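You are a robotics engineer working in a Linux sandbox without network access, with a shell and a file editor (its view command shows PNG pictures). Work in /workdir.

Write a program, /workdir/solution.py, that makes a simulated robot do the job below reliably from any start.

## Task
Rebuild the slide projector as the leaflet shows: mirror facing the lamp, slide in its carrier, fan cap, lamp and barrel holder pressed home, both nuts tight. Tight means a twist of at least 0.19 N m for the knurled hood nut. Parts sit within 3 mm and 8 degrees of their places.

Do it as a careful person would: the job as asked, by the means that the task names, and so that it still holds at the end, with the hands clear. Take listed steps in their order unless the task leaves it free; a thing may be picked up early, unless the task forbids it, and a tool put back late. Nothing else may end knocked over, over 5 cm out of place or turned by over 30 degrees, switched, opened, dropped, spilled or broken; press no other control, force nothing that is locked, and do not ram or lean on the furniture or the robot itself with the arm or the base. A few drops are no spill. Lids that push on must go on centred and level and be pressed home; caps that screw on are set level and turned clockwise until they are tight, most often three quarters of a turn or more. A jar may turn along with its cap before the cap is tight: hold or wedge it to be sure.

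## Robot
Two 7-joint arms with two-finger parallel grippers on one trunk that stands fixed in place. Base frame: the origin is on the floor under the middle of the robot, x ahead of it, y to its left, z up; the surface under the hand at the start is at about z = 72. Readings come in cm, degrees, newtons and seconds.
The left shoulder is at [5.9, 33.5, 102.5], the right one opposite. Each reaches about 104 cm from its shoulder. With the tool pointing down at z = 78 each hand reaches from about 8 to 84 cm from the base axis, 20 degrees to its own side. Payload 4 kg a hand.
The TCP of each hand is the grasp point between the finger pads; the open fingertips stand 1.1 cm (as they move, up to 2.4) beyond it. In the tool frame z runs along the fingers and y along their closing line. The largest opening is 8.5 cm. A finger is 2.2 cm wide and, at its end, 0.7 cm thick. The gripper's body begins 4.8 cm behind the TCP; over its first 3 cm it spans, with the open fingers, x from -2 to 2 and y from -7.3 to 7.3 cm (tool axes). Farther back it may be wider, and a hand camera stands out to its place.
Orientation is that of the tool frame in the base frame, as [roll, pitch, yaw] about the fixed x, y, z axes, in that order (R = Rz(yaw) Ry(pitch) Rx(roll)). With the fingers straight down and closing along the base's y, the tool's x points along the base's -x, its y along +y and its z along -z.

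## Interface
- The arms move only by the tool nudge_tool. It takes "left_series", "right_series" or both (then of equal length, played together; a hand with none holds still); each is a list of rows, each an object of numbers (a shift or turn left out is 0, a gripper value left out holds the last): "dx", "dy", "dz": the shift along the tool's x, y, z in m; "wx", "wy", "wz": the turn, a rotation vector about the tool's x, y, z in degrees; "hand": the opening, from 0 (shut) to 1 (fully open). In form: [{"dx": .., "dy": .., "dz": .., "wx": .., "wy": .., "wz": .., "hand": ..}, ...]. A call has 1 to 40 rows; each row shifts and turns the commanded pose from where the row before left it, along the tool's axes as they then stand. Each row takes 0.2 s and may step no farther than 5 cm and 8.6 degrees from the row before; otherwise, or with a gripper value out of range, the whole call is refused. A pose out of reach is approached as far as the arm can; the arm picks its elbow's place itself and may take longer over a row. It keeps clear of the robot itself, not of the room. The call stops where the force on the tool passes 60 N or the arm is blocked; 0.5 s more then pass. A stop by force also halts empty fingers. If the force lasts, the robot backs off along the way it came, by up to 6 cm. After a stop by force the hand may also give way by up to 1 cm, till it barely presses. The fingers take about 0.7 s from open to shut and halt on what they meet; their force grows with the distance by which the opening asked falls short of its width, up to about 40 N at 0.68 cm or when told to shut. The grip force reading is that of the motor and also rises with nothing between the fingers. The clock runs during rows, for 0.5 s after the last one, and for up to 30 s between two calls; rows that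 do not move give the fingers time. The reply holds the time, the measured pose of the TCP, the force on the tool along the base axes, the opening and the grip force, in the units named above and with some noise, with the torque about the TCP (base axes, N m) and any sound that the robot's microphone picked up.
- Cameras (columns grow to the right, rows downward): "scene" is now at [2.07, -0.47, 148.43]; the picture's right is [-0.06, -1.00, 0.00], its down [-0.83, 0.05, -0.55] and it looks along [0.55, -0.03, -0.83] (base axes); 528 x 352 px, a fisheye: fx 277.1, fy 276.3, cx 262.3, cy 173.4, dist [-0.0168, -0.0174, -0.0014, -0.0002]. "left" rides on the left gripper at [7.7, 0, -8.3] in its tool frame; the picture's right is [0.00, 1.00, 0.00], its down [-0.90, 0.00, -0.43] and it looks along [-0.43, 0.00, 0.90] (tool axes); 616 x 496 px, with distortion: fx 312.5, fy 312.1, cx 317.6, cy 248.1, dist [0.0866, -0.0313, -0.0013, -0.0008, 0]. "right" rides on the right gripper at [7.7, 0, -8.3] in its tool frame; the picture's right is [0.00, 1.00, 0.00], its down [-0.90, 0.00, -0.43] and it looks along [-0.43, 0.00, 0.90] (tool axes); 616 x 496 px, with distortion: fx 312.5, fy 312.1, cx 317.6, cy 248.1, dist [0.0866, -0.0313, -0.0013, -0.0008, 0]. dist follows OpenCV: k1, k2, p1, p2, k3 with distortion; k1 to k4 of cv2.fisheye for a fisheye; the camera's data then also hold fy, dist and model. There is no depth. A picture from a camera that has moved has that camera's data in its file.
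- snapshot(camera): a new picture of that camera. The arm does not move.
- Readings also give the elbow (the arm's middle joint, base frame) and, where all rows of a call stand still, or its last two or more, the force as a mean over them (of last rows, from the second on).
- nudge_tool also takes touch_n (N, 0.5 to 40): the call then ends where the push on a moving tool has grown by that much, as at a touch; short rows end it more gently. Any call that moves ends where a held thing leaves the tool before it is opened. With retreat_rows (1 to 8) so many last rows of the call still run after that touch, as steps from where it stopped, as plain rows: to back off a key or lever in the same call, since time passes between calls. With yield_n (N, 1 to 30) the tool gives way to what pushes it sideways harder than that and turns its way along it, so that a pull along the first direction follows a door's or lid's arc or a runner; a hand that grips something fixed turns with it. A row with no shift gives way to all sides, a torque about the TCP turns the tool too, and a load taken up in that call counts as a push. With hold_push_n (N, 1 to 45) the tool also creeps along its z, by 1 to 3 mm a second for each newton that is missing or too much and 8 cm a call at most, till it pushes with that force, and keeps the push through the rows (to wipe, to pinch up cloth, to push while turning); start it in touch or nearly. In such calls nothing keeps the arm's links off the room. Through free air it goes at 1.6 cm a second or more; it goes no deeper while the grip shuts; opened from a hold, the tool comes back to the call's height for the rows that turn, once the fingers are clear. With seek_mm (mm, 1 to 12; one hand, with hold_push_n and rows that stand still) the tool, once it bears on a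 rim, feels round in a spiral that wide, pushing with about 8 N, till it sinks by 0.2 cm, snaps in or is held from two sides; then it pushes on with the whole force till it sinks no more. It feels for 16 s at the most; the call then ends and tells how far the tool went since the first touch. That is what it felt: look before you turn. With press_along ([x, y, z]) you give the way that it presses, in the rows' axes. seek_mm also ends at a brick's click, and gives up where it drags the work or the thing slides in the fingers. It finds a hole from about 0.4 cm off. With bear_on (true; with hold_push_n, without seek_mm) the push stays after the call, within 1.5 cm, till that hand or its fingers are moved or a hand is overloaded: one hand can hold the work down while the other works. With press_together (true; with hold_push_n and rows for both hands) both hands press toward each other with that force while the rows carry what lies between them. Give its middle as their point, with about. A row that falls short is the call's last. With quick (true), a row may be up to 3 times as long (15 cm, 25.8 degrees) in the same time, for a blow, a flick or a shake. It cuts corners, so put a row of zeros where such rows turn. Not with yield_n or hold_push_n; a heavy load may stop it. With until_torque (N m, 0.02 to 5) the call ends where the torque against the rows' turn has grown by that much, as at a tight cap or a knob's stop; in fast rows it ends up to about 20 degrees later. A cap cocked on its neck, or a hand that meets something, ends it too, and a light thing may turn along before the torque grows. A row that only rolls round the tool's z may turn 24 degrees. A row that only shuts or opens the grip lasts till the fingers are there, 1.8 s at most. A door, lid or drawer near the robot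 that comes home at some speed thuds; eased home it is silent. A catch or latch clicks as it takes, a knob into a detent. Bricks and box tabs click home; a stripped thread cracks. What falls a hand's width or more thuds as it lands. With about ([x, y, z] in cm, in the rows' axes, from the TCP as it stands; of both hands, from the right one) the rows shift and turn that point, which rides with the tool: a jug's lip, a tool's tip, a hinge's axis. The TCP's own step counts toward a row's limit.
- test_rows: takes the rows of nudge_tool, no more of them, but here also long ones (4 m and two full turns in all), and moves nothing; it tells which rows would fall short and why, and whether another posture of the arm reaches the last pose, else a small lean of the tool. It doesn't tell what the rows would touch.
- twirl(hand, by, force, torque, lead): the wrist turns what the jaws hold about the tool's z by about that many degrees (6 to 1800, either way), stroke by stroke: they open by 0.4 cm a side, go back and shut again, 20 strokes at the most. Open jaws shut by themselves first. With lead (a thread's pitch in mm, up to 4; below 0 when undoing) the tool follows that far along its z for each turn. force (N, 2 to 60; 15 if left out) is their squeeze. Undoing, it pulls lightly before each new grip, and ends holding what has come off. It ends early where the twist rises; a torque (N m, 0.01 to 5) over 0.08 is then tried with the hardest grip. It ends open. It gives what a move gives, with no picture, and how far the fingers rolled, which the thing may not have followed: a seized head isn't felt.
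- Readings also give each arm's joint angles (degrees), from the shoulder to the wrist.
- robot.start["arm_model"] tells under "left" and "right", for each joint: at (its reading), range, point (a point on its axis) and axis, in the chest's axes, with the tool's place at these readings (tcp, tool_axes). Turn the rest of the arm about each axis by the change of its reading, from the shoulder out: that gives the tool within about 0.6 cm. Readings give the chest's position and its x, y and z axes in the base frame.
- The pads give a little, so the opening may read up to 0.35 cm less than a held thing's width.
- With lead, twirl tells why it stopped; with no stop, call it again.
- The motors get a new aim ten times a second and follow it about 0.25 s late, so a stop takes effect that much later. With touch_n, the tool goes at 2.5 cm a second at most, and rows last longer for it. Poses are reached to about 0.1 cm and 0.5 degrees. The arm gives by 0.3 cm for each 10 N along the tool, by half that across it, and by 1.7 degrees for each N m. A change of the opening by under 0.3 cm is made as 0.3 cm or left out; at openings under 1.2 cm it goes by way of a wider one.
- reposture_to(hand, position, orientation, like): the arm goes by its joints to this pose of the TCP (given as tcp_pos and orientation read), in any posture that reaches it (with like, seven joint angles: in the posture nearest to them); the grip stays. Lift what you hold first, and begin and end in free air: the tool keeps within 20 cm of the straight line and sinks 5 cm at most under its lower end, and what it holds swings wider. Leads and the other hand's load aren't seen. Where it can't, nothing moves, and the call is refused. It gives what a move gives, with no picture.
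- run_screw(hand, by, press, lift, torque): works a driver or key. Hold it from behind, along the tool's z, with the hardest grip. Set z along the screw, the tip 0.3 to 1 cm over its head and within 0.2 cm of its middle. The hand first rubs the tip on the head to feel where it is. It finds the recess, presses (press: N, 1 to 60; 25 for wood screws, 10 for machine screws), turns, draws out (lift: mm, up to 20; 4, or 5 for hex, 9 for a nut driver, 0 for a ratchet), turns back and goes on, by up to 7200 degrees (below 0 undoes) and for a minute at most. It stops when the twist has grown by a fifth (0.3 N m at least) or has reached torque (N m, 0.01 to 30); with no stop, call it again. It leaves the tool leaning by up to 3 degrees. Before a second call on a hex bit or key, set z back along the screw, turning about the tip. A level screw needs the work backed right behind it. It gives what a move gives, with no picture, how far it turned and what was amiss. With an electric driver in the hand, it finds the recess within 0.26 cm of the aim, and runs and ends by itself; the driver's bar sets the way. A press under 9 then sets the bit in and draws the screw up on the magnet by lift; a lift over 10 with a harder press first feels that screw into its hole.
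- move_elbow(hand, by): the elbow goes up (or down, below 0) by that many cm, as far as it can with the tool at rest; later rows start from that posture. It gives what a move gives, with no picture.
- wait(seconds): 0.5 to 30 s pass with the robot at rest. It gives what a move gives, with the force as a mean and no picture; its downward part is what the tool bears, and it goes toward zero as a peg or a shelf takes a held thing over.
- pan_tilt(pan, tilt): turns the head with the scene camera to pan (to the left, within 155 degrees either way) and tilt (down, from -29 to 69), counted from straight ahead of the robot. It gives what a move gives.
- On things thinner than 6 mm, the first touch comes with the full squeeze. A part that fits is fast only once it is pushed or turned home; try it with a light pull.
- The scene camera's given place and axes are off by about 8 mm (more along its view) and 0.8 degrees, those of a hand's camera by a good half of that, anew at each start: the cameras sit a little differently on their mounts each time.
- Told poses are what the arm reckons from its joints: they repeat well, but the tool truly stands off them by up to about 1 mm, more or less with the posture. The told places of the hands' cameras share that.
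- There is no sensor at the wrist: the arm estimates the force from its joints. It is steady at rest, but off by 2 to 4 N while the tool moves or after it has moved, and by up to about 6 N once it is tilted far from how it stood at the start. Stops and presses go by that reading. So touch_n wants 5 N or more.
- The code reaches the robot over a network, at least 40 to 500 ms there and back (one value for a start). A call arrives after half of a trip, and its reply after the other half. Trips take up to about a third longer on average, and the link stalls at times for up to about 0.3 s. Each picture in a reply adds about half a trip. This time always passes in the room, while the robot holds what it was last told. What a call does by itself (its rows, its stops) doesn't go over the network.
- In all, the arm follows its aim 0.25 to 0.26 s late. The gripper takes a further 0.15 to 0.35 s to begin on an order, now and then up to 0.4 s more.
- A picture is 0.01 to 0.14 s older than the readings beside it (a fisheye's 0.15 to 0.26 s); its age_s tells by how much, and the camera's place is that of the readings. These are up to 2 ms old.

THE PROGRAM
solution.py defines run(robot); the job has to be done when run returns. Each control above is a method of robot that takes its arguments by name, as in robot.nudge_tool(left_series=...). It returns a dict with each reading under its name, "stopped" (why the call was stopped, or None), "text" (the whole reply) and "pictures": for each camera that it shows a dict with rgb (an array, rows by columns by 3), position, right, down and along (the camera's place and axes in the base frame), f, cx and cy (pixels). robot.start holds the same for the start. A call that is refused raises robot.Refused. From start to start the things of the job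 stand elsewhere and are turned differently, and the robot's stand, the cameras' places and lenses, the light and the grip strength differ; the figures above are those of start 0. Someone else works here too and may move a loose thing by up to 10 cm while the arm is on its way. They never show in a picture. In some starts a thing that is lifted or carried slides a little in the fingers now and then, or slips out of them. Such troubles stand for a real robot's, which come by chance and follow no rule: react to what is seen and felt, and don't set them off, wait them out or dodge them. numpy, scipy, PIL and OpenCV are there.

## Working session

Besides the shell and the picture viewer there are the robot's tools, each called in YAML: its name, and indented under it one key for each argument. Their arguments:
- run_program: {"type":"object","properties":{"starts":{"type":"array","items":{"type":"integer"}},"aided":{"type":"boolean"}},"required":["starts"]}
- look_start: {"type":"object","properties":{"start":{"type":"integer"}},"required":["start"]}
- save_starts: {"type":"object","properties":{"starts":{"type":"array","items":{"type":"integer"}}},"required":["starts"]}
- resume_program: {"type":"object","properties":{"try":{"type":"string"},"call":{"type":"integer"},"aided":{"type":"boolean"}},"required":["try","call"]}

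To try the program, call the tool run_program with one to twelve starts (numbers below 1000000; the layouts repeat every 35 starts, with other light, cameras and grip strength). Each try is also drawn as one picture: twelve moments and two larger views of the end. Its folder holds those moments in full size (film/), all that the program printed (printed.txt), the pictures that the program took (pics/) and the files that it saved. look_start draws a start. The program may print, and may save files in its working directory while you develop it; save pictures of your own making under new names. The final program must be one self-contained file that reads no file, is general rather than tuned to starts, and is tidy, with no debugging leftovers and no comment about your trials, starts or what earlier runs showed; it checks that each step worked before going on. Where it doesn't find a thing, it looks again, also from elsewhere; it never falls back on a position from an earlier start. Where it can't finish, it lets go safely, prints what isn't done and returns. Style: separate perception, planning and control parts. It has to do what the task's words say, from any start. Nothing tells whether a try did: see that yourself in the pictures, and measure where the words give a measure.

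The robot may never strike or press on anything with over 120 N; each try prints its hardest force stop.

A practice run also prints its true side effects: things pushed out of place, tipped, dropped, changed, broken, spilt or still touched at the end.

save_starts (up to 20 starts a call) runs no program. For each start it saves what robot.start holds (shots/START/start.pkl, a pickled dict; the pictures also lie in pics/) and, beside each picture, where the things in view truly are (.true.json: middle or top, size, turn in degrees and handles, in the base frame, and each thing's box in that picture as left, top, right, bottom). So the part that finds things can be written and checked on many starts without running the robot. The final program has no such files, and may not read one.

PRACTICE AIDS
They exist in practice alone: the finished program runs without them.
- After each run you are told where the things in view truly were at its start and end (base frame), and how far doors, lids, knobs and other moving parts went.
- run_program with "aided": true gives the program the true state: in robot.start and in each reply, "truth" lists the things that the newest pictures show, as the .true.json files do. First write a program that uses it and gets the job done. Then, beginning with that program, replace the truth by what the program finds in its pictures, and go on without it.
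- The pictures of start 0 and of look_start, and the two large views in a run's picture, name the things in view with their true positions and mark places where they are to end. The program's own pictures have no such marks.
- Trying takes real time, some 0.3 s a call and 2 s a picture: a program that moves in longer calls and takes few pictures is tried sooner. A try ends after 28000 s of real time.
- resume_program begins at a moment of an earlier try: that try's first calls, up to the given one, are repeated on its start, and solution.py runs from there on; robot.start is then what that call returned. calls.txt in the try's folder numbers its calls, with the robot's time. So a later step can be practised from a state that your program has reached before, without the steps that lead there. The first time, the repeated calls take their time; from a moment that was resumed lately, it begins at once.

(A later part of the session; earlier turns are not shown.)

```bash
cd /workdir && cat src/40_search.py src/45_world.py
```

```text
# ======================================================================================
# Perception: the search for things
# ======================================================================================

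CELL = 0.5
BENCH_GRID = np.dstack(np.meshgrid(np.arange(27, 106, CELL), np.arange(-72, 72, CELL), indexing="ij"))


def relief(world, without):
    """The height of the table or of the known things on it, over the bench grid."""
    heights = np.full(BENCH_GRID.shape[:2], world.level, np.float32)
    for thing in world.known(without):
        points = apply(thing.pose, thing.kind.shape.cloud)
        cells = np.clip(np.round((points[:, :2] - BENCH_GRID[0, 0]) / CELL).astype(int), 0, np.subtract(heights.shape, 1))
        np.maximum.at(heights, tuple(cells.T), points[:, 2])
    return cv2.morphologyEx(heights, cv2.MORPH_CLOSE, np.ones((3, 3)))


def likely_places(thing, views, world, count):
    """The points on the relief over which the views show a patch of the thing's colour."""
    kind = thing.kind
    extent = np.ptp(np.vstack([s.points for s in kind.shape.solids if s.colour == kind.mark]), axis=0)
    ground = np.dstack([BENCH_GRID, relief(world, [thing])])
    total, weight = np.zeros((2, *ground.shape[:2]), np.float32)
    for view in views:
        window = Window(view, world, [thing], view.eye + view.pose[:3, 2], 1.0, 170)
        pixels = window.project(ground + Z * min(0.6 * extent.min(), 0.6 * extent[2])) + window.half
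        seen = sample(np.float32(window.visible), pixels) * (abs(pixels - window.half).max(-1) < window.half)
        total += seen * sample(np.maximum(window.evidence(kind.mark), 0), pixels)
        weight += seen
    width = 0.35 * np.sort(extent)[1] / CELL
    inner, outer = (cv2.GaussianBlur(total, (0, 0), w) / (cv2.GaussianBlur(weight, (0, 0), w) + 0.5) for w in (width, 2.5 * width))
    patches = inner - 1.3 * outer
    peaks = (patches == cv2.dilate(patches, np.ones((2 * int(2 * width) + 3,) * 2))) & (patches > max(0.005, 0.25 * patches.max()))
    return ground[peaks][np.argsort(-patches[peaks])[:count]]


def best_views(views, point, count):
    """The views that show the point largest, those in which the fingers hide it last."""
    def rank(view):
        around = point + 1.5 * np.vstack([np.eye(3)[:2], -np.eye(3)[:2], Z])
        return view.in_sight(around, [view.fingers]).mean() / np.linalg.norm(view.eye - point)
    ranks = [rank(view) for view in views]
    return [views[k] for k in np.argsort(ranks)[::-1][:count] if ranks[k] > 0]


def upright(down):
    """The least turn that makes this direction point down."""
    axis = np.cross(down, -Z)
    return turn(unit(axis) if np.linalg.norm(axis) > 1e-6 else X, angle_between(down, -Z))


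def resting_turns(kind):
    step = np.clip(60 / kind.shape.radius, 4, 15)
    return [turn(Z, yaw) @ upright(down) for down in kind.downs
            for yaw in np.arange(0, 360 / (kind.folds if abs(down[2]) > 0.999 else 1), step)]


def grain(shape):
    """The size of a pixel, in cm, that is fine enough for judging this shape by its colours."""
    return min(shape.radius / 16, 0.2 + shape.radius / 50)


def windows_on(thing, middle, views, world, margin):
    size = grain(thing.kind.shape)
    half = int(1.2 * (thing.kind.shape.radius + margin) / size)
    return [Window(view, world, [thing], middle, half * size / np.linalg.norm(view.eye - middle), half) for view in views]


def slide_stencils(thing, place, turns, views, world):
    """For each turn the resting pose near a place whose colours suit the views best; the best first."""
    shape = thing.kind.shape
    margin, half = min(0.6 * shape.radius + 0.8, 7), int(1.2 * shape.radius / grain(shape))
    middle = place + Z * shape.half_size.min()
    windows = windows_on(thing, middle, views, world, margin)
    across = np.arange(-margin, margin, grain(shape))
    shifts = np.array(list(product(across, across, np.arange(-1.2, 1.21, 0.4)))).reshape(-1, 7, 3)
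    pixels = [window.project(middle + shifts) + window.half - half for window in windows]
    worth = {colour: np.clip(np.mean(shape.skin[2] == colour), 0.01, 1) ** -0.5 for colour in shape.colours}
    found = []
    for rotation in turns:
        pose = pose_of(middle, rotation[:3, :3]) @ shift(*-shape.middle)
        rise = Z * (place[2] - apply(pose, shape.corners)[:, 2].min())
        score = -3 * abs(shifts[..., 2])
        for window, at in zip(windows, pixels):
            matches = sum(worth[colour] * cv2.matchTemplate(window.evidence(colour), stencil, cv2.TM_CCORR)
                          for colour, stencil in window.stencils(shape, pose, half).items())
            score = score + sample(matches, at + window.project(middle + rise))
        found.append((score.max(), shift(*shifts.reshape(-1, 3)[score.argmax()] + rise) @ pose))
    return [pose for score, pose in sorted(found, key=lambda entry: -entry[0]) if score > 0]


def shortlist(poses, count):
    """The first few poses, and the first for each side that may be down."""
    sides = [tuple(pose[2, :3].round(1) + 0.0) for pose in poses]
    return [pose for k, pose in enumerate(poses) if k < count or sides[k] not in sides[:k]]


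def coarse_poses(thing, place, turns, views, world, count):
    """Slide the stencils twice, since their perspective is right only near where they start."""
    poses = slide_stencils(thing, place, turns, views, world)
    if poses:
        place = np.r_[apply(poses[0], thing.kind.shape.middle)[:2], place[2]]
        poses = slide_stencils(thing, place, shortlist(poses, 4 * count), views, world)
    return shortlist(poses, count)


def colour_agreement(thing, pose, views, world):
    """The mean evidence for the thing's colours where the pose puts them."""
    total = area = 0.0
    for window in windows_on(thing, apply(pose, thing.kind.shape.middle), views, world, 0):
        for colour, stencil in window.stencils(thing.kind.shape, pose).items():
            total, area = total + (stencil * window.evidence(colour)).sum(), area + (stencil * window.visible).sum()
    return total / (area + 10)


def refine(thing, pose, views, world, spread=None):
    """Fit the edges from a rough pose, and weigh the colours there."""
    if not views:
        return Fit(pose, 0.0, 0.0)
    tilt = min(12, 40 / thing.kind.shape.radius ** 1.5)
    pixel = min(np.linalg.norm(view.eye - pose[:3, 3]) / view.focal[0] for view in views)
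    reaches = np.geomspace(np.clip(0.6 / pixel, 6, 10), 2, 6)
    fit = fit_edges(thing.kind.shape, pose, views, spread or (1, 1, 0.5, tilt, tilt, 10), reaches, world.screens([thing]))
    fit.colours = colour_agreement(thing, fit.pose, views, world)
    return fit


def best_of(fits):
    return max(fits, key=lambda fit: fit.merit, default=Fit(None, 0.0, 0.0))


def fit_near(thing, place, views, world):
    """The best fit of the thing as it rests near a place."""
    views = best_views(views, place + Z, 3)
    poses = coarse_poses(thing, place, resting_turns(thing.kind), views, world, 5) if views else []
    return best_of(refine(thing, pose, views, world) for pose in poses)


def search(thing, views, world, refuted=()):
    """The best fit of the thing anywhere in the views but at the refuted places."""
    places = [place for place in likely_places(thing, views, world, 4 + len(refuted))
              if all(np.linalg.norm(place[:2] - other[:2]) > 2.5 for other in refuted)]
    fits = [fit_near(thing, place, views, world) for place in places[:4]]
    return best_of(fits)


def search_rack(plate, views, world):
    """The best fit of a plate in the free slots of the rack."""
    taken = [thing.pose[:3, 3] for thing in world.known([plate])]
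    slots = [world.rack.pose @ slot for slot in RACK_SLOTS]
    slots = [slot for slot in slots if all(np.linalg.norm(slot[:3, 3] - other) > 1 for other in taken)]
    return best_of(refine(plate, slot, best_views(views, slot[:3, 3], 3), world, (0.2, 0.2, 0.1, 1, 2, 2)) for slot in slots)


def mirror_facing(mirror, views, world):
    """Above zero where the pane, which stands out from its frame, is on the side where it is believed to be."""
    circle = rotations(X, np.arange(0, 360, 10)) @ Y
    votes = 0.0
    for view in views:
        facing = unit(view.eye - mirror.middle) @ mirror.pose[:3, 0]
        rings = apply(mirror.pose, np.array([1.6 * circle, 2.2 * circle]) + 0.32 * np.sign(facing) * X)
        seen = np.all([view.in_sight(ring, [view.fingers, *world.screens([mirror])]) for ring in rings], 0)
        if seen.sum() > 5 and abs(facing) > 0.25:
            pane, frame = np.log(sample(view.soft, view.project(rings[:, seen])) + 8)
            votes += np.sign(facing) * (np.median(abs(pane - frame).max(-1)) - 0.2)
    return votes


def settled(kind, pose):
    """The pose without the slight tilt by which it may differ from one of rest."""
    down = -pose[2, :3]
    rests = [np.r_[np.hypot(*d[:2]) * unit(down[:2]), d[2]] for d in kind.downs] if kind.rolls else [*np.eye(3), *-np.eye(3)]
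    rest = min(rests, key=lambda d: angle_between(d, down))
    if angle_between(rest, down) > 3 + 6 / kind.shape.radius:
        return pose
    middle = shift(*apply(pose, kind.shape.middle))
    return middle @ upright(pose[:3, :3] @ rest) @ inverse(middle) @ pose


def fit_in_hand(part, hold, view, world):
    """The part's pose in the tool's frame; it may have slid between the pads."""
    shape, seen_from_tool = part.kind.shape, view.from_tool()
    ways = np.diag((0.25, 0.06, 0.25, 1, 5 if shape.radius > 2 else 2, 1))
    if part.kind.rolls:
        ways = np.vstack([ways, np.r_[0, 0, 0, 8 * hold[:3, 2]]])

    def fit_from(start, reaches):
        fit = fit_edges(shape, start, [seen_from_tool], ways, reaches)
        fit.colours = colour_agreement(part, view.tool @ fit.pose, [view], world)
        return fit

    fit = fit_from(hold, (8, 6, 4, 3, 2, 2))
    if fit.support < 0.6:
        slid = best_of(fit_from(shift(x, 0, z) @ turn(Y, pitch) @ hold, (10, 7, 5, 3, 2, 2))
                       for x, z, pitch in product((-0.5, 0, 0.5), (-0.4, 0, 0.5, 1), (-12, 0, 12)))
        if slid.support > fit.support + 0.08:
            return slid
    return fit


def find_leaflet(views, world):
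    """The leaflet stands behind the base; it only matters as something to keep clear of."""
    pose = world.base.pose @ shift(3, 32)
    near = best_views(views, apply(pose, (0, -10, 2)), 4)
    turns = [turn(Z, yaw) @ pose for yaw in range(-6, 7, 2)]
    pose = (coarse_poses(world.leaflet, pose[:3, 3], turns, near, world, 2) + [pose])[0]
    pose[2, 3] = world.level
    return fit_edges(LEAFLET.shape, pose, near, (2, 2, 0.01, 0.01, 0.01, 2), (12, 9, 6, 4)).pose


# ======================================================================================
# Perception: what is believed about the bench
# ======================================================================================

@dataclass(eq=False)
class Thing:
    """One thing on the bench; it has no pose while it is unseen or in a hand."""
    kind: Kind
    pose: np.ndarray = None
    carrier: object = None      # the base or the rack, if it sits in one of them

    @property
    def middle(self):
        return apply(self.pose, self.kind.shape.middle)


class World:
    def __init__(self):
        self.level = 72.0
        self.bench, self.leaflet, self.base, self.board, self.rack = map(Thing, (BENCH, LEAFLET, BASE, BOARD, RACK))
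        self.parts = [Thing(kind) for kind in (HOOD, *PLATES, WHEEL, CARRIER, HOLDER, LAMP, BARREL, CAP, NUT, NUT)]

    def known(self, without=()):
        return [thing for thing in (self.leaflet, self.base, self.board, self.rack, *self.parts)
                if thing.pose is not None and thing not in without]

    def screens(self, without=()):
        """The known things, as they hide others."""
        return [(thing.kind.shape, thing.pose, -0.03) for thing in self.known(without)]

    def move(self, thing, pose):
        """Note a thing's new pose, and that of the parts that sit in it."""
        for part in self.known():
            if part.carrier is thing:
                part.pose = pose @ inverse(thing.pose) @ part.pose
        thing.pose = pose
```

```bash
cd /workdir && cat src/50_kinematics.py src/55_ways.py src/60_grasps.py
```

```text
# ======================================================================================
# Planning: arm kinematics
# ======================================================================================

ARM_ROLLS = np.array([-25.0, 0, -50, 25, -75, -100])      # values of the third joint that are tried


def rotations(axis, degrees):
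    """Rotation matrices about one axis for an array of angles."""
    cross = np.cross(np.eye(3), axis)
    angles = np.radians(degrees)[..., None, None]
    return np.eye(3) + np.sin(angles) * cross + (1 - np.cos(angles)) * (cross @ cross)


def wrapped(degrees):
    return (degrees + 180) % 360 - 180


class Kinematics:
    """An arm with a shoulder, an elbow and a ball wrist, built from the robot's own model."""

    def __init__(self, model, chest):
        self.limits = np.array(model["range"], float)
        self.axes, self.points = unit(model["axis"]) @ chest[:3, :3].T, apply(chest, model["point"])
        self.tool = chest @ pose_of(model["tcp"], Rotation.from_matrix(np.transpose(model["tool_axes"])).as_matrix())
        links = self.links(-np.array([model["at"]], float))[0]
        self.axes = np.einsum("jab,jb->ja", links[:, :3, :3], self.axes)
        self.points = np.einsum("jab,jb->ja", links[:, :3, :3], self.points) + links[:, :3, 3]
        self.tool = links[6] @ self.tool
        self.wrist_in_tool = apply(inverse(self.tool), self.points[5])

    def links(self, joints):
        """How far the link after each joint has moved from where it is at zero angles."""
        links = np.tile(np.eye(4), joints.shape + (1, 1))
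        for j in range(joints.shape[1]):
            links[:, j, :3, :3] = rotations(self.axes[j], joints[:, j])
            links[:, j, :3, 3] = self.points[j] - links[:, j, :3, :3] @ self.points[j]
            if j:
                links[:, j] = links[:, j - 1] @ links[:, j]
        return links

    def forward(self, joints):
        return self.links(np.atleast_2d(joints))[:, 6] @ self.tool

    def place_wrists(self, wrists, rolls):
        """The first four joints that bring the wrist to these points, and the miss."""
        away = wrists - self.points[1]
        bend = 2 * np.degrees(np.arccos(np.clip(np.linalg.norm(away, axis=1) / 74, 0, 0.99)))
        slope = np.degrees(np.arctan2(np.hypot(away[:, 0], away[:, 1]), away[:, 2]))
        heading = np.degrees(np.arctan2(away[:, 1], away[:, 0])) * self.axes[0, 2]
        joints = np.c_[heading, slope - 0.43 * bend * np.cos(np.radians(rolls)), rolls, bend]
        for _ in range(9):
            links = self.links(joints)
            turns = links[:, :, :3, :3]
            reached = turns[:, 3] @ self.points[5] + links[:, 3, :3, 3]
            levers = reached[:, None] - np.einsum("njab,jb->nja", turns, self.points[:4]) - links[:, :, :3, 3]
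            motion = np.radians(np.cross(np.einsum("njab,jb->nja", turns, self.axes[:4]), levers))[:, (0, 1, 3)]
            miss = wrists - reached
            step = np.linalg.solve(motion @ motion.transpose(0, 2, 1) + 1e-4 * np.eye(3), motion @ miss[..., None])
            joints[:, (0, 1, 3)] += np.clip(step[..., 0], -20, 20)
        return joints, np.linalg.norm(miss, axis=1)

    def solve(self, poses):
        """For each pose the handiest joint angles and their cost, infinite where out of reach."""
        poses = np.repeat(np.reshape(poses, (-1, 4, 4)), len(ARM_ROLLS), 0)
        wrists = poses[:, :3, :3] @ self.wrist_in_tool + poses[:, :3, 3]
        arm, miss = self.place_wrists(wrists, np.resize(ARM_ROLLS, len(poses)))
        rest = self.links(arm)[:, 3, :3, :3].transpose(0, 2, 1) @ poses[:, :3, :3] @ self.tool[:3, :3].T
        basis = np.column_stack([np.cross(self.axes[5], self.axes[4]), self.axes[5], self.axes[4]])
        m = basis.T @ rest @ basis
        wrist = np.degrees([np.arctan2(m[:, 1, 2], m[:, 0, 2]), np.arccos(np.clip(m[:, 2, 2], -1, 1)),
                            np.arctan2(m[:, 2, 1], -m[:, 2, 0]) * np.sign(self.axes[6] @ self.axes[4])]).T
        joints = wrapped(np.c_[arm, wrist])
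        margins = np.minimum(joints - self.limits[:, 0], self.limits[:, 1] - joints)
        margins[:, 5] = np.minimum(margins[:, 5], joints[:, 5] - 8)
        costs = (((joints[:, 2] - ARM_ROLLS[0]) / 60) ** 2 + (np.maximum(22 - margins, 0) ** 2).sum(1) / 150
                 + (joints[:, 4] / 110) ** 2 + (joints[:, 6] / 220) ** 2)
        costs[(miss > 0.05) | (margins.min(1) < 4) | (wrists[:, 0] < 20)] = np.inf
        costs, joints = costs.reshape(-1, len(ARM_ROLLS)), joints.reshape(-1, len(ARM_ROLLS), 7)
        rows, best = np.arange(len(costs)), costs.argmin(1)
        return joints[rows, best], costs[rows, best]


# ======================================================================================
# Planning: clearances, ways and viewpoints
# ======================================================================================

SMALL_MOVE = 35         # joint travel up to which the tool goes in a straight line


class Obstacles:
    """The bench and the known things, less some, for judging clearances."""

    def __init__(self, world, without=()):
        self.level, self.bench = world.level, world.bench.pose
        clouds = [apply(thing.pose, thing.kind.shape.cloud) for thing in world.known(without)]
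        if self.bench is not None:
            clouds.append(apply(self.bench, BENCH.shape.outline[0]))
        self.points = np.vstack(clouds + [np.zeros((1, 3))])

    def clearance(self, shape, pose, enough, floor_bonus=0.0):
        """The gap between a posed shape and all else, counted up to enough."""
        corners = apply(pose, shape.corners)
        least = min(enough, corners[:, 2].min() - self.level + floor_bonus)
        if self.bench is not None:
            least = min(least, BENCH.shape.distance(apply(inverse(self.bench), corners)).min())
        near = self.points[self.points[:, 2] > corners[:, 2].min() - enough]
        return min(least, shape.gap_to(apply(inverse(pose), near), enough))


def between(start, end, shares):
    offset = offset_between(start, end)
    return [offset_by(start, offset * share) for share in shares]


def raised(pose, height):
    return shift(z=height) @ pose


def leg_clearance(kinematics, obstacles, body, start, end, enough):
    """The least clearance on the way between two (pose, joints) stops."""
    if abs(end[1] - start[1]).max() <= SMALL_MOVE:
        distance, angle = apart(start[0], end[0])
        poses = between(start[0], end[0], np.linspace(0, 1, 2 + int(distance / 1.5 + angle / 8)))
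    else:
        poses = kinematics.forward(np.linspace(start[1], end[1], 2 + int(abs(end[1] - start[1]).max() / 3)))
    least = enough
    for pose in poses:
        least = min(least, obstacles.clearance(body, pose, enough))
        if least < 0:
            break
    return least


def plan_way(kinematics, obstacles, body, start, end):
    """The (pose, joints) stops that take the body to the end, over and round the obstacles."""
    def aloft(stop, z, inward):
        back = unit((kinematics.points[1] - stop[0][:3, 3]) * (1, 1, 0)) * inward
        pose = shift(*back[:2], z - stop[0][2, 3]) @ stop[0]
        joints, costs = kinematics.solve(pose)
        if apart(pose, stop[0])[0] < 0.5:
            return []
        return [(pose, joints[0])] if np.isfinite(costs[0]) else [None]

    wanted = 2.5
    at_ends = [obstacles.clearance(body, stop[0], wanted) - 0.15 for stop in (start, end)]
    top = max(start[0][2, 3], end[0][2, 3])
    detours = sorted(product((0, 4, 8, 13, 19), (0, 6, 14), (0, 6, 14)), key=sum)
    best, best_spare = [end], -np.inf
    for detour in [None, *detours]:
        vias = [] if detour is None else aloft(start, top + detour[0], detour[1]) + aloft(end, top + detour[0], detour[2])
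        if any(via is None for via in vias):
            continue
        stops, spare = [start, *vias, end], 0
        for a, b in zip(stops, stops[1:]):
            needed = wanted - 0.2
            if abs(b[1] - a[1]).max() <= SMALL_MOVE:
                needed = min(1.5, at_ends[0] if a is start else wanted, at_ends[1] if b is end else wanted)
            spare = min(spare, leg_clearance(kinematics, obstacles, body, a, b, wanted) - needed)
            if spare <= best_spare:
                break
        if spare > best_spare:
            best, best_spare = stops[1:], spare
        if spare >= 0:
            break
    return best if best_spare > -1 else None


def viewing_pose(target, distance, heading, dip):
    """The tool's pose for a look at the target along a heading, dipping below level."""
    camera = turn(Z, heading) @ turn(Y, 90 + dip) @ turn(Z, 90) @ shift(z=-distance)
    return shift(*target) @ camera @ inverse(CAMERA_IN_TOOL)


def handiest(arm, poses, extra_costs, accept):
    """The accepted pose that is cheapest to reach and to stand at, or None."""
    joints, costs = arm.kinematics.solve(poses)
    costs = costs + extra_costs + abs(joints - arm.joints).max(1) / 120
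    return next((poses[k] for k in costs.argsort() if np.isfinite(costs[k]) and accept(poses[k])), None)


def plan_look(arm, world, thing, earlier, distance):
    """A pose for a clear, close look at the thing from another side than the earlier views."""
    obstacles, screens = Obstacles(world), world.screens([thing])
    points = apply(thing.pose, thing.kind.shape.cloud[::len(thing.kind.shape.cloud) // 24])
    poses, costs = [], []
    for heading, dip, farther in product(range(0, 360, 30), (55, 70, 85, 105), (0, 6)):
        poses.append(viewing_pose(thing.middle, distance + farther, heading, dip))
        eye = apply(poses[-1], CAMERA_IN_TOOL[:3, 3])
        novelty = min([40] + [angle_between(eye - thing.middle, view.eye - thing.middle) for view in earlier])
        costs.append(((40 - novelty) / 12) ** 2 + ((dip - 65) / 30) ** 2 + farther / 6 + 6 * hidden(eye, points, screens).mean())
        if thing.kind in PLATES:
            facings = [unit(point - thing.middle) @ thing.pose[:3, 0] for point in (eye, *[view.eye for view in earlier])]
            costs[-1] += 15 * max(0.45 - (-np.sign(facings[-1]) * facings[0] if earlier else abs(facings[0])), 0)
    return handiest(arm, np.array(poses), np.array(costs), lambda pose: obstacles.clearance(gripper(FULL_GAP), pose, 2.5) >= 2.5)


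# ======================================================================================
# Planning: grasps and transfers
# ======================================================================================

# Where on the pad a part may be taken: sideways, behind the tip, and the cost of that.
PAD_SPOTS = ((0, 1.1, 0.0), (0, 0.55, 0.4), (0.62, 0.48, 0.9), (-0.62, 0.48, 0.9))
PICK_PLAY, RELEASE_PLAY = 1.2, 0.7      # how much wider than the part the fingers open
HOVER = 6.0                             # the height from which a part is approached
HANDY = 11.0                            # transfers that cost more are worth a regrasp


@dataclass
class Transfer:
    """One hand takes a part up and puts it down; hold is the part's pose in the tool's frame."""
    arm: object
    hold: np.ndarray
    width: float
    start: np.ndarray
    goal: np.ndarray
    cost: float


@lru_cache(maxsize=None)
def grasps_of(kind):
    """Tool poses in the part's frame, with their widths and costs."""
    tools, widths, costs = [], [], []
    for pinch, flip in product(kind.pinches, (1,) if kind.folds % 2 == 0 else (1, -1)):
        y = flip * np.asarray(pinch.across)
        for z in rotations(y, np.arange(0, 360, 15)) @ (X if y[2] else -Z):
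            for (rank, point), (x, depth, cost) in product(enumerate(pinch.points), PAD_SPOTS):
                tools.append(pose_of(point, np.column_stack([np.cross(y, z), y, z])) @ shift(-x, 0, depth - fingertip(pinch.width)))
                end_on = unit(apply(tools[-1], CAMERA_IN_TOOL[:3, 3]) - kind.shape.middle)[2]
                widths.append(pinch.width)
                costs.append(pinch.cost + cost + 0.3 * rank + 10 * max(end_on - 0.82, 0))
    return np.array(tools), np.array(widths), np.array(costs)


def leaning_costs(tools, widths, level):
    """The cost of tilting the tool; it may neither point up nor dig its pads into the table."""
    lean = np.degrees(np.arccos(np.clip(-tools[..., 2, 2], -1, 1)))
    corners = (tools[..., 2, 3] + tools[..., 2, 2] * (fingertip(widths) - 0.48) - 0.62 * abs(tools[..., 2, 0])
               - abs(tools[..., 2, 1]) * (widths / 2 + 1) - 0.48)
    costs = lean / 30 + (lean / 60) ** 2 + (lean / 65) ** 6 + (tools[..., 2, 1] / 0.25) ** 2
    return np.where((lean < 76) & (corners > level + 0.05), costs, np.inf)


class Station:
    """The ways in which a hand can stand at a part that has a certain pose."""

    def __init__(self, kind, pose, obstacles, play, coaxial=False):
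        tools, self.widths, _ = grasps_of(kind)
        self.poses, self.obstacles, self.play = pose @ np.array(kind.alike), obstacles, play
        self.tools = self.poses @ tools[:, None]
        self.costs = leaning_costs(self.tools, self.widths[:, None], obstacles.level)
        if coaxial:
            self.costs[(tools[:, 2, 2] > -0.999) | tools[:, :2, 3].round(2).any(1)] = np.inf
        self.crowding, self.best = lru_cache(maxsize=None)(self.crowding), lru_cache(maxsize=None)(self.best)

    def crowding(self, grasp, member):
        """The cost of the least clearance as the hand comes down or goes up."""
        tool, width, least = self.tools[grasp, member], self.widths[grasp], 0.8
        for gap, height in ((width + self.play, 0), (width, 0), *product([width + self.play], (1.5, 3, 4.5, HOVER))):
            least = self.obstacles.clearance(gripper(gap), raised(tool, height), least, floor_bonus=0.3)
            if least < 0.15:
                return np.inf
        return 6 * (0.8 - least) ** 2

    def best(self, arm, grasp):
        """The cost of the cheapest of the part's alike poses for this arm and grasp, and that pose."""
        members = np.flatnonzero(np.isfinite(self.costs[grasp]))
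        tools = self.tools[grasp, members]
        joints, costs = arm.kinematics.solve(np.vstack([tools, raised(tools, HOVER + 2)]))
        smooth = np.ptp(joints.reshape(2, -1, 7), axis=0).max(1) < 45
        costs = np.where(smooth, self.costs[grasp, members] + costs.reshape(2, -1).max(0), np.inf)
        costs += (np.maximum(-arm.outward * tools[:, 1, 3], 0) / 20) ** 2 + 0.3 * arm.parked
        best = (np.inf, None)
        for k in costs.argsort():
            if costs[k] < best[0]:
                best = min(best, (costs[k] + self.crowding(grasp, members[k]), members[k]), key=lambda entry: entry[0])
        return best[0], self.poses[best[1] or 0]


@lru_cache(maxsize=None)
def fits_hand(kind, grasp):
    """Whether the pads alone meet the part."""
    tools, widths, _ = grasps_of(kind)
    return gripper(widths[grasp] + 0.5).gap_to(apply(inverse(tools[grasp]), kind.shape.cloud), 0.2) > 0.12


def cheapest_transfer(arms, kind, source, target, bound=40.0):
    """The handiest way to take the part from one station to another, if one costs under the bound."""
    tools, widths, costs = grasps_of(kind)
    at_least = costs + source.costs.min(1) + target.costs.min(1)
    best = None
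    for grasp in at_least.argsort():
        if at_least[grasp] + 0.5 > bound:
            break
        for arm in arms if fits_hand(kind, grasp) else ():
            placing, goal = target.best(arm, grasp)
            if costs[grasp] + placing + source.costs[grasp].min() < bound:
                picking, start = source.best(arm, grasp)
                if costs[grasp] + placing + picking < bound:
                    bound = costs[grasp] + placing + picking
                    best = Transfer(arm, inverse(tools[grasp]), widths[grasp], start, goal, bound)
    return best


def free_places(world, without, count):
    """Roomy places on the table that are easy to reach."""
    ground = np.dstack([BENCH_GRID, np.full(BENCH_GRID.shape[:2], world.level + 0.5)])
    on_kits = BENCH.shape.distance(apply(inverse(world.bench.pose), ground.reshape(-1, 3))).reshape(ground.shape[:2]) < 0.2
    free = (relief(world, without) < world.level + 0.1) & ~on_kits & (ground[..., 0] > 28)
    room = CELL * cv2.distanceTransform(np.uint8(free), cv2.DIST_L2, 5)
    appeal = np.minimum(room, 5 + room / 2) - 0.15 * np.linalg.norm(BENCH_GRID - (52, 0), axis=2) - 20 * (room < 5)
    places = []
    for _ in range(count):
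        places.append(np.r_[BENCH_GRID.reshape(-1, 2)[appeal.argmax()], world.level])
        appeal[np.linalg.norm(BENCH_GRID - places[-1][:2], axis=2) < 18] = -np.inf
    return places


def lying_at(kind, rotation, place):
    """The pose of a part that rests, so turned, with its middle over a place."""
    pose = shift(*place) @ pose_of(rotation=rotation[:3, :3]) @ shift(*-kind.shape.middle)
    return raised(pose, place[2] - apply(pose, kind.shape.corners)[:, 2].min())


def plan_transfer(arms, world, part, goal, coaxial):
    """The transfer to the goal or, where that is awkward, to a pose on the table from which it is not.

    Returns the transfer, or None, and whether it ends at the goal.
    """
    kind, obstacles = part.kind, Obstacles(world, [part])
    source, target = Station(kind, part.pose, obstacles, PICK_PLAY), Station(kind, goal, obstacles, RELEASE_PLAY, coaxial)
    direct = best = cheapest_transfer(arms, kind, source, target)
    bound = (direct.cost if direct else 40) - 3
    if direct is None or direct.cost > HANDY:
        for place, down, yaw in product(free_places(world, [part], 2), kind.downs, (0, 180, 90, 270, 45, 135, 225, 315)):
            rest = lying_at(kind, turn(Z, yaw) @ upright(down), place)
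            if kind.folds > 2 and abs(down[2]) > 0.99 and yaw:
                continue
            stopover = Station(kind, rest, obstacles, PICK_PLAY)
            second = cheapest_transfer(arms, kind, stopover, target, min(bound, HANDY))
            first = second and cheapest_transfer(arms, kind, source, stopover, (bound - second.cost) / 0.5)
            if first:
                best, bound = first, second.cost + 0.5 * first.cost - 0.5
                if max(first.cost, second.cost) < HANDY:
                    break
    return best, best is direct
```

```bash
cd /workdir && cat src/70_arm.py src/75_rig.py src/80_hands.py
```

```text
# ======================================================================================
# Control: one arm
# ======================================================================================

class Setback(Exception):
    """Something did not go as planned; the step can be tried afresh."""


class Arm:
    """Turns poses into the robot's calls and keeps the latest readings."""

    def __init__(self, robot, side):
        self.robot, self.side, self.reply = robot, side, robot.start
        chest = pose_of(robot.start["chest position"], np.transpose(robot.start["chest axes"]))
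        self.kinematics = Kinematics(robot.start["arm_model"][side], chest)
        self.outward = np.sign(self.kinematics.points[1, 1])
        self.camera = Camera()
        self.aim = self.pose        # the commanded pose, to which rows add
        self.parked = False
        self.load = None            # the thing in the fingers
        self.hold = None            # its pose in the tool's frame

    def reading(self, name):
        return np.array(self.reply[f"{self.side}_{name}"], float)

    @property
    def pose(self):
        return pose_of(self.reading("tcp_pos"), Rotation.from_euler("xyz", self.reading("orientation"), degrees=True).as_matrix())

    @property
    def joints(self):
        return self.reading("joint angles")

    @property
    def gap(self):
        return float(self.reading("finger_gap"))

    @property
    def stopped(self):
        return self.reply.get("stopped")

    @property
    def body(self):
        """The hand and what it holds, in the tool's frame."""
        hand = gripper(self.gap)
        return Shape(hand.solids + moved(self.hold, self.load.kind.shape.solids), 1.0) if self.load else hand

    def call(self, control, aim, **arguments):
        """Run a control; the robot drops its commanded pose where it did not get there."""
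        self.reply = getattr(self.robot, control)(**arguments)
        arrived = aim is not None and not self.stopped and np.all(np.less(apart(aim, self.pose), (0.35, 1.2)))
        self.aim = aim if arrived else self.pose
        return arrived

    def rows(self, rows, aim, **options):
        return self.call("nudge_tool", aim, **{f"{self.side}_series": rows}, **options)

    def straight(self, pose, step=4.0, rest=0, gap=None, **options):
        """Go in a straight line, step cm a row, and rest for some rows; tells if it arrived."""
        distance, angle = apart(self.aim, pose)
        count = min(40 - rest, max(1, int(np.ceil(max(distance / step, angle / 7)))))
        poses = between(self.aim, pose, np.linspace(0, 1, count + 1))
        rows = []
        for before, after in zip(poses, poses[1:]):
            local = inverse(before) @ after
            rows.append(dict(zip(("dx", "dy", "dz", "wx", "wy", "wz"), map(float, (*local[:3, 3] / 100, *rotation_vector(local))))))
        if gap is not None:
            rows[0]["hand"] = float(np.clip(gap / FULL_GAP, 0, 1))
        return self.rows(rows + [{}] * rest, pose, **options)

    def go(self, pose, joints):
        """Go to a pose in free air: by a straight line if it is near, else by the joints."""
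        if abs(joints - self.joints).max() <= SMALL_MOVE and self.straight(pose):
            return True
        if self.stopped:
            return False
        try:
            orientation = Rotation.from_matrix(pose[:3, :3]).as_euler("xyz", degrees=True)
            return self.call("reposture_to", pose, hand=self.side, position=pose[:3, 3].tolist(),
                             orientation=orientation.tolist(), like=joints.tolist())
        except self.robot.Refused:
            return False

    def set_gap(self, gap):
        self.rows([{"hand": float(np.clip(gap / FULL_GAP, 0, 1))}], self.aim)

    def look(self):
        self.rows([{}], self.aim)
        return View(self.robot.snapshot(camera=self.side)["pictures"][self.side], self.camera, self.pose, self.gap)


# ======================================================================================
# Control: moving about and looking
# ======================================================================================

LIKELY, SURE = 0.27, 0.4        # the merits from which a fit is worth a closer look, and is believed
SURVEY = [(40, 37, 80), (70, 37, 97), (70, 12, 97), (40, 12, 80)]       # x, y outward and dip of the views
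SECOND_SURVEY = [(42, 5, 70), (66, 3, 85), (80, 12, 105), (78, 32, 100), (58, 42, 75), (42, 26, 90)]


class Rig:
    """Both arms, one at work and one parked, and what their cameras have found."""

    def __init__(self, robot):
        self.arms = [Arm(robot, "left"), Arm(robot, "right")]
        self.world = World()

    def use(self, arm):
        for other in self.arms:
            if other is not arm:
                self.park(other)
        arm.parked = False
        return arm

    def park(self, arm):
        if not arm.parked:
            self.travel(arm, shift(36, arm.outward * 50, 102) @ turn(X, 180))
            arm.parked = True

    def arm_for(self, point):
        """The arm on that side; near the middle, the one that is at work."""
        return self.use(max(self.arms, key=lambda arm: arm.outward * point[1] - 14 * arm.parked))

    def travel(self, arm, pose):
        joints, costs = arm.kinematics.solve(pose)
        way = plan_way(arm.kinematics, Obstacles(self.world), arm.body, (arm.pose, arm.joints), (pose, joints[0]))
        if way is None or not np.isfinite(costs[0]):
            raise Setback("there is no clear way")
        for stop in way:
            if not arm.go(*stop) and (arm.stopped or apart(arm.pose, stop[0])[0] > 1):
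                raise Setback(f"the {arm.side} arm stopped on its way")

    def survey(self, arm, stations):
        views = []
        self.use(arm)
        for x, y, dip in stations:
            try:
                self.travel(arm, viewing_pose((x, arm.outward * y, self.world.level), 38, 180, dip))
                views.append(arm.look())
            except Setback as setback:
                print(f"One view is left out: {setback}.")
        return views

    def look_at(self, arm, thing, count, distance=None):
        """Close views of a thing from different sides."""
        views = []
        if arm.gap < FULL_GAP - 0.2:
            arm.set_gap(FULL_GAP)
        for _ in range(count):
            pose = plan_look(arm, self.world, thing, views, distance or 17 + 0.7 * thing.kind.shape.radius)
            if pose is None:
                raise Setback(f"there is no place to look at the {thing.kind.name} from")
            self.travel(arm, pose)
            views.append(arm.look())
        return views

    def get_bearings(self):
        """Look over the bench, calibrate both cameras on the base and find all the things."""
        world, views = self.world, []
        for stations in (SURVEY, SECOND_SURVEY):
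            for arm in self.arms:
                own = self.survey(arm, stations)
                learn_table_colour(own)
                find_pads(own)
                views += own
            fit = search(world.base, views, world)
            if fit.merit > SURE:
                break
        else:
            raise Setback("the projector base is not to be seen")
        world.base.pose = world.bench.pose = fit.pose
        world.leaflet.pose = find_leaflet(views, world)
        self.spot(world.parts[0], views)
        for arm in self.arms[::-1]:
            world.base.pose = calibrate(self.look_at(self.use(arm), world.base, 3, 26), world.base.pose, (6, 4, 3, 2, 2))
        world.level = world.base.pose[2, 3]
        world.base.pose = world.bench.pose = settled(BASE, world.base.pose)
        for thing in (world.board, world.rack, *world.parts):
            self.spot(thing, views)

    def spot(self, thing, views, refuted=()):
        """Search the views for a thing and note where it seems to be."""
        world = self.world
        thing.pose = thing.carrier = None
        if thing.kind in PLATES and world.rack.pose is not None:
            fit = search_rack(thing, views, world)
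            if fit.merit > LIKELY:
                thing.pose, thing.carrier = fit.pose, world.rack
                return
        fit = search(thing, views, world, refuted)
        thing.pose = fit.pose if fit.merit > LIKELY else None

    def locate(self, part):
        """Find a part and measure its pose from nearby."""
        world, refuted, surveys = self.world, [], [SURVEY, SECOND_SURVEY]
        while len(refuted) < 5 and (part.pose is not None or surveys):
            if part.pose is None:
                stations = surveys.pop(0)
                self.spot(part, [view for arm in sorted(self.arms, key=lambda arm: arm.parked)
                                 for view in self.survey(arm, stations)], refuted)
                continue
            views = self.look_at(self.arm_for(part.middle), part, 2)
            fit = refine(part, part.pose, views, world)
            if part.carrier is None:
                foot = np.r_[part.middle[:2], apply(part.pose, part.kind.shape.corners)[:, 2].min()]
                fit = best_of([fit, fit_near(part, foot, views, world)])
            if fit.merit > SURE or part.carrier and fit.confirms:
                part.pose = settled(part.kind, fit.pose)
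                return views
            refuted.append(part.middle)
            self.spot(part, views)
        raise Setback(f"the {part.kind.name} is not to be found")


# ======================================================================================
# Control: picking, seating, pressing and screwing
# ======================================================================================

TOUCH = 7                               # the force at which a descent ends
EASE_FORCE, PRESS_FORCE = 14, 33        # the pushes that ease a part in and press it home


def come_down(arm, pose, gently):
    """Sink to a pose, slowly for the last cm that are given; tells if nothing was in the way."""
    if arm.pose[2, 3] > pose[2, 3] + gently + 0.3:
        arm.straight(raised(pose, gently), step=1.5, touch_n=12)
        if arm.stopped:
            return False
    arm.straight(pose, step=0.25, touch_n=TOUCH)
    return not arm.stopped


def rise(arm, height):
    arm.straight(raised(arm.aim, height), step=1.5)


def push_down(arm, force, **options):
    arm.rows([{}] * 12, None, hold_push_n=force, press_along=(-arm.pose[2, :3]).tolist(), **options)


def check_grip(arm, width):
    if abs(arm.gap - width + 0.1) > 0.5:
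        raise Setback(f"the {arm.load.kind.name} is not in the fingers")


def pick(rig, part, transfer):
    arm, world, grasp = rig.use(transfer.arm), rig.world, inverse(transfer.hold)
    rig.travel(arm, raised(transfer.start @ grasp, HOVER))
    fit = refine(part, transfer.start, [arm.look()], world, (0.3, 0.3, 0.08, 1, 1, 3))
    if fit.support < 0.4 or apart(fit.pose, transfer.start)[0] > 0.6:
        raise Setback(f"the {part.kind.name} is no longer where it was")
    tool = settled(part.kind, fit.pose) @ grasp
    arm.set_gap(transfer.width + PICK_PLAY)
    if not come_down(arm, tool, 1.2) and arm.pose[2, 3] > tool[2, 3] + 0.25:
        raise Setback(f"the fingers met something above the {part.kind.name}")
    arm.set_gap(0)
    arm.load, arm.hold = part, transfer.hold
    check_grip(arm, transfer.width)
    part.pose = part.carrier = None
    rise(arm, headroom(arm, world, arm.aim))
    watch_load(arm, world, transfer.width)


def headroom(arm, world, tool):
    """How far above this pose the hand and its load are well clear of everything."""
    obstacles, body = Obstacles(world), arm.body
    return next((h for h in np.arange(4, 14, 0.5) if obstacles.clearance(body, raised(tool, h), 2.5) >= 2.5), 14)


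def watch_load(arm, world, width):
    """Look at the held part and note how it sits in the fingers now."""
    view = arm.look()
    check_grip(arm, width)
    fit = fit_in_hand(arm.load, arm.hold, view, world)
    if fit.support > 0.35:
        arm.hold = fit.pose
    return view


def sight_base(arm, world, views):
    """Fit the base in the views of the very arm that is about to work on it."""
    screens = world.screens([world.base])
    for view in views:
        view.load = [(arm.load.kind.shape, view.tool @ arm.hold, 0.05)]
    fit = fit_edges(BASE.shape, world.base.pose, views, (0.3, 0.3, 0.1, 0.05, 0.05, 0.5), (6, 4, 3, 2, 2), screens)
    if fit.support < 0.35:
        raise Setback("the base is no longer where it was")
    world.move(world.base, fit.pose)


def let_go(arm, world, width):
    part, arm.load = arm.load, None
    part.pose = arm.pose @ arm.hold
    arm.set_gap(max(width + RELEASE_PLAY, arm.gap))
    rise(arm, HOVER)


def set_down(rig, transfer):
    """Put the held part on the table."""
    arm, world = transfer.arm, rig.world
    rig.travel(arm, raised(transfer.goal @ inverse(arm.hold), 4))
    watch_load(arm, world, transfer.width)
    come_down(arm, raised(transfer.goal @ inverse(arm.hold), -0.3), 1.1)
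    let_go(arm, world, transfer.width)


def insert(rig, transfer, step):
    """Lower the held part into its seat and let go of it there."""
    arm, world, part = transfer.arm, rig.world, transfer.arm.load
    seat = inverse(world.base.pose) @ transfer.goal

    def seated_tool():
        return world.base.pose @ seat @ inverse(arm.hold)

    def is_in():
        return arm.pose[2, 3] - seated_tool()[2, 3] < step.slack

    rig.travel(arm, raised(seated_tool(), max(headroom(arm, world, seated_tool()), step.depth + 4)))
    views = [watch_load(arm, world, transfer.width)]
    sight_base(arm, world, views)
    for _ in range(3):
        if not arm.straight(raised(seated_tool(), step.depth + 1.2), step=1.5, touch_n=12) and arm.stopped:
            raise Setback(f"the {part.kind.name} met something above its seat")
        views.append(watch_load(arm, world, transfer.width))
        sight_base(arm, world, views[-2:])
        arm.straight(raised(seated_tool(), step.depth + 0.6))
        come_down(arm, raised(seated_tool(), -0.3), step.depth + 1)
        if not is_in():
            push_down(arm, EASE_FORCE)
        if not is_in():
            push_down(arm, EASE_FORCE, seek_mm=3)
            watch_load(arm, world, transfer.width)
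        if is_in():
            break
        rise(arm, seated_tool()[2, 3] + step.depth + 1.2 - arm.aim[2, 3])
    else:
        raise Setback(f"the {part.kind.name} does not go in")
    if step.finish == "press":
        push_down(arm, 25)
        arm.straight(arm.pose)
    elif step.finish == "screw":
        tighten(arm)
    let_go(arm, world, transfer.width)
    part.carrier = world.base


def tighten(arm):
    """Run the nut down till it is tight, and then a little farther for safety."""
    for _ in range(4):
        arm.call("twirl", None, hand=arm.side, by=1080, force=15, torque=0.28, lead=1.0)
        if arm.stopped:
            break
    arm.call("twirl", None, hand=arm.side, by=60, force=15, torque=0.45, lead=1.0)


def press_home(rig, part):
    """Press on the part's top with the shut fingertips; tells how high that top then stands."""
    arm, world = rig.arm_for(part.middle), rig.world
    top = apply(part.pose, (0, 0, part.kind.shape.corners[:, 2].max()))
    obstacles = Obstacles(world, [part])
    poses = np.array([shift(*top) @ turn(Z, yaw) @ turn(X, 180) @ shift(z=-fingertip(0)) for yaw in range(0, 360, 15)])
    tool = handiest(arm, poses, 0, lambda pose: obstacles.clearance(gripper(0), pose, 0.2) >= 0.2)
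    if tool is None:
        raise Setback(f"there is no room to press on the {part.kind.name}")
    arm.set_gap(0)
    rig.travel(arm, raised(tool, 4))
    come_down(arm, raised(tool, -0.3), 1.5)
    push_down(arm, PRESS_FORCE)
    height = arm.pose[2, 3] - fingertip(0)
    rise(arm, HOVER + 2)
    return height
```

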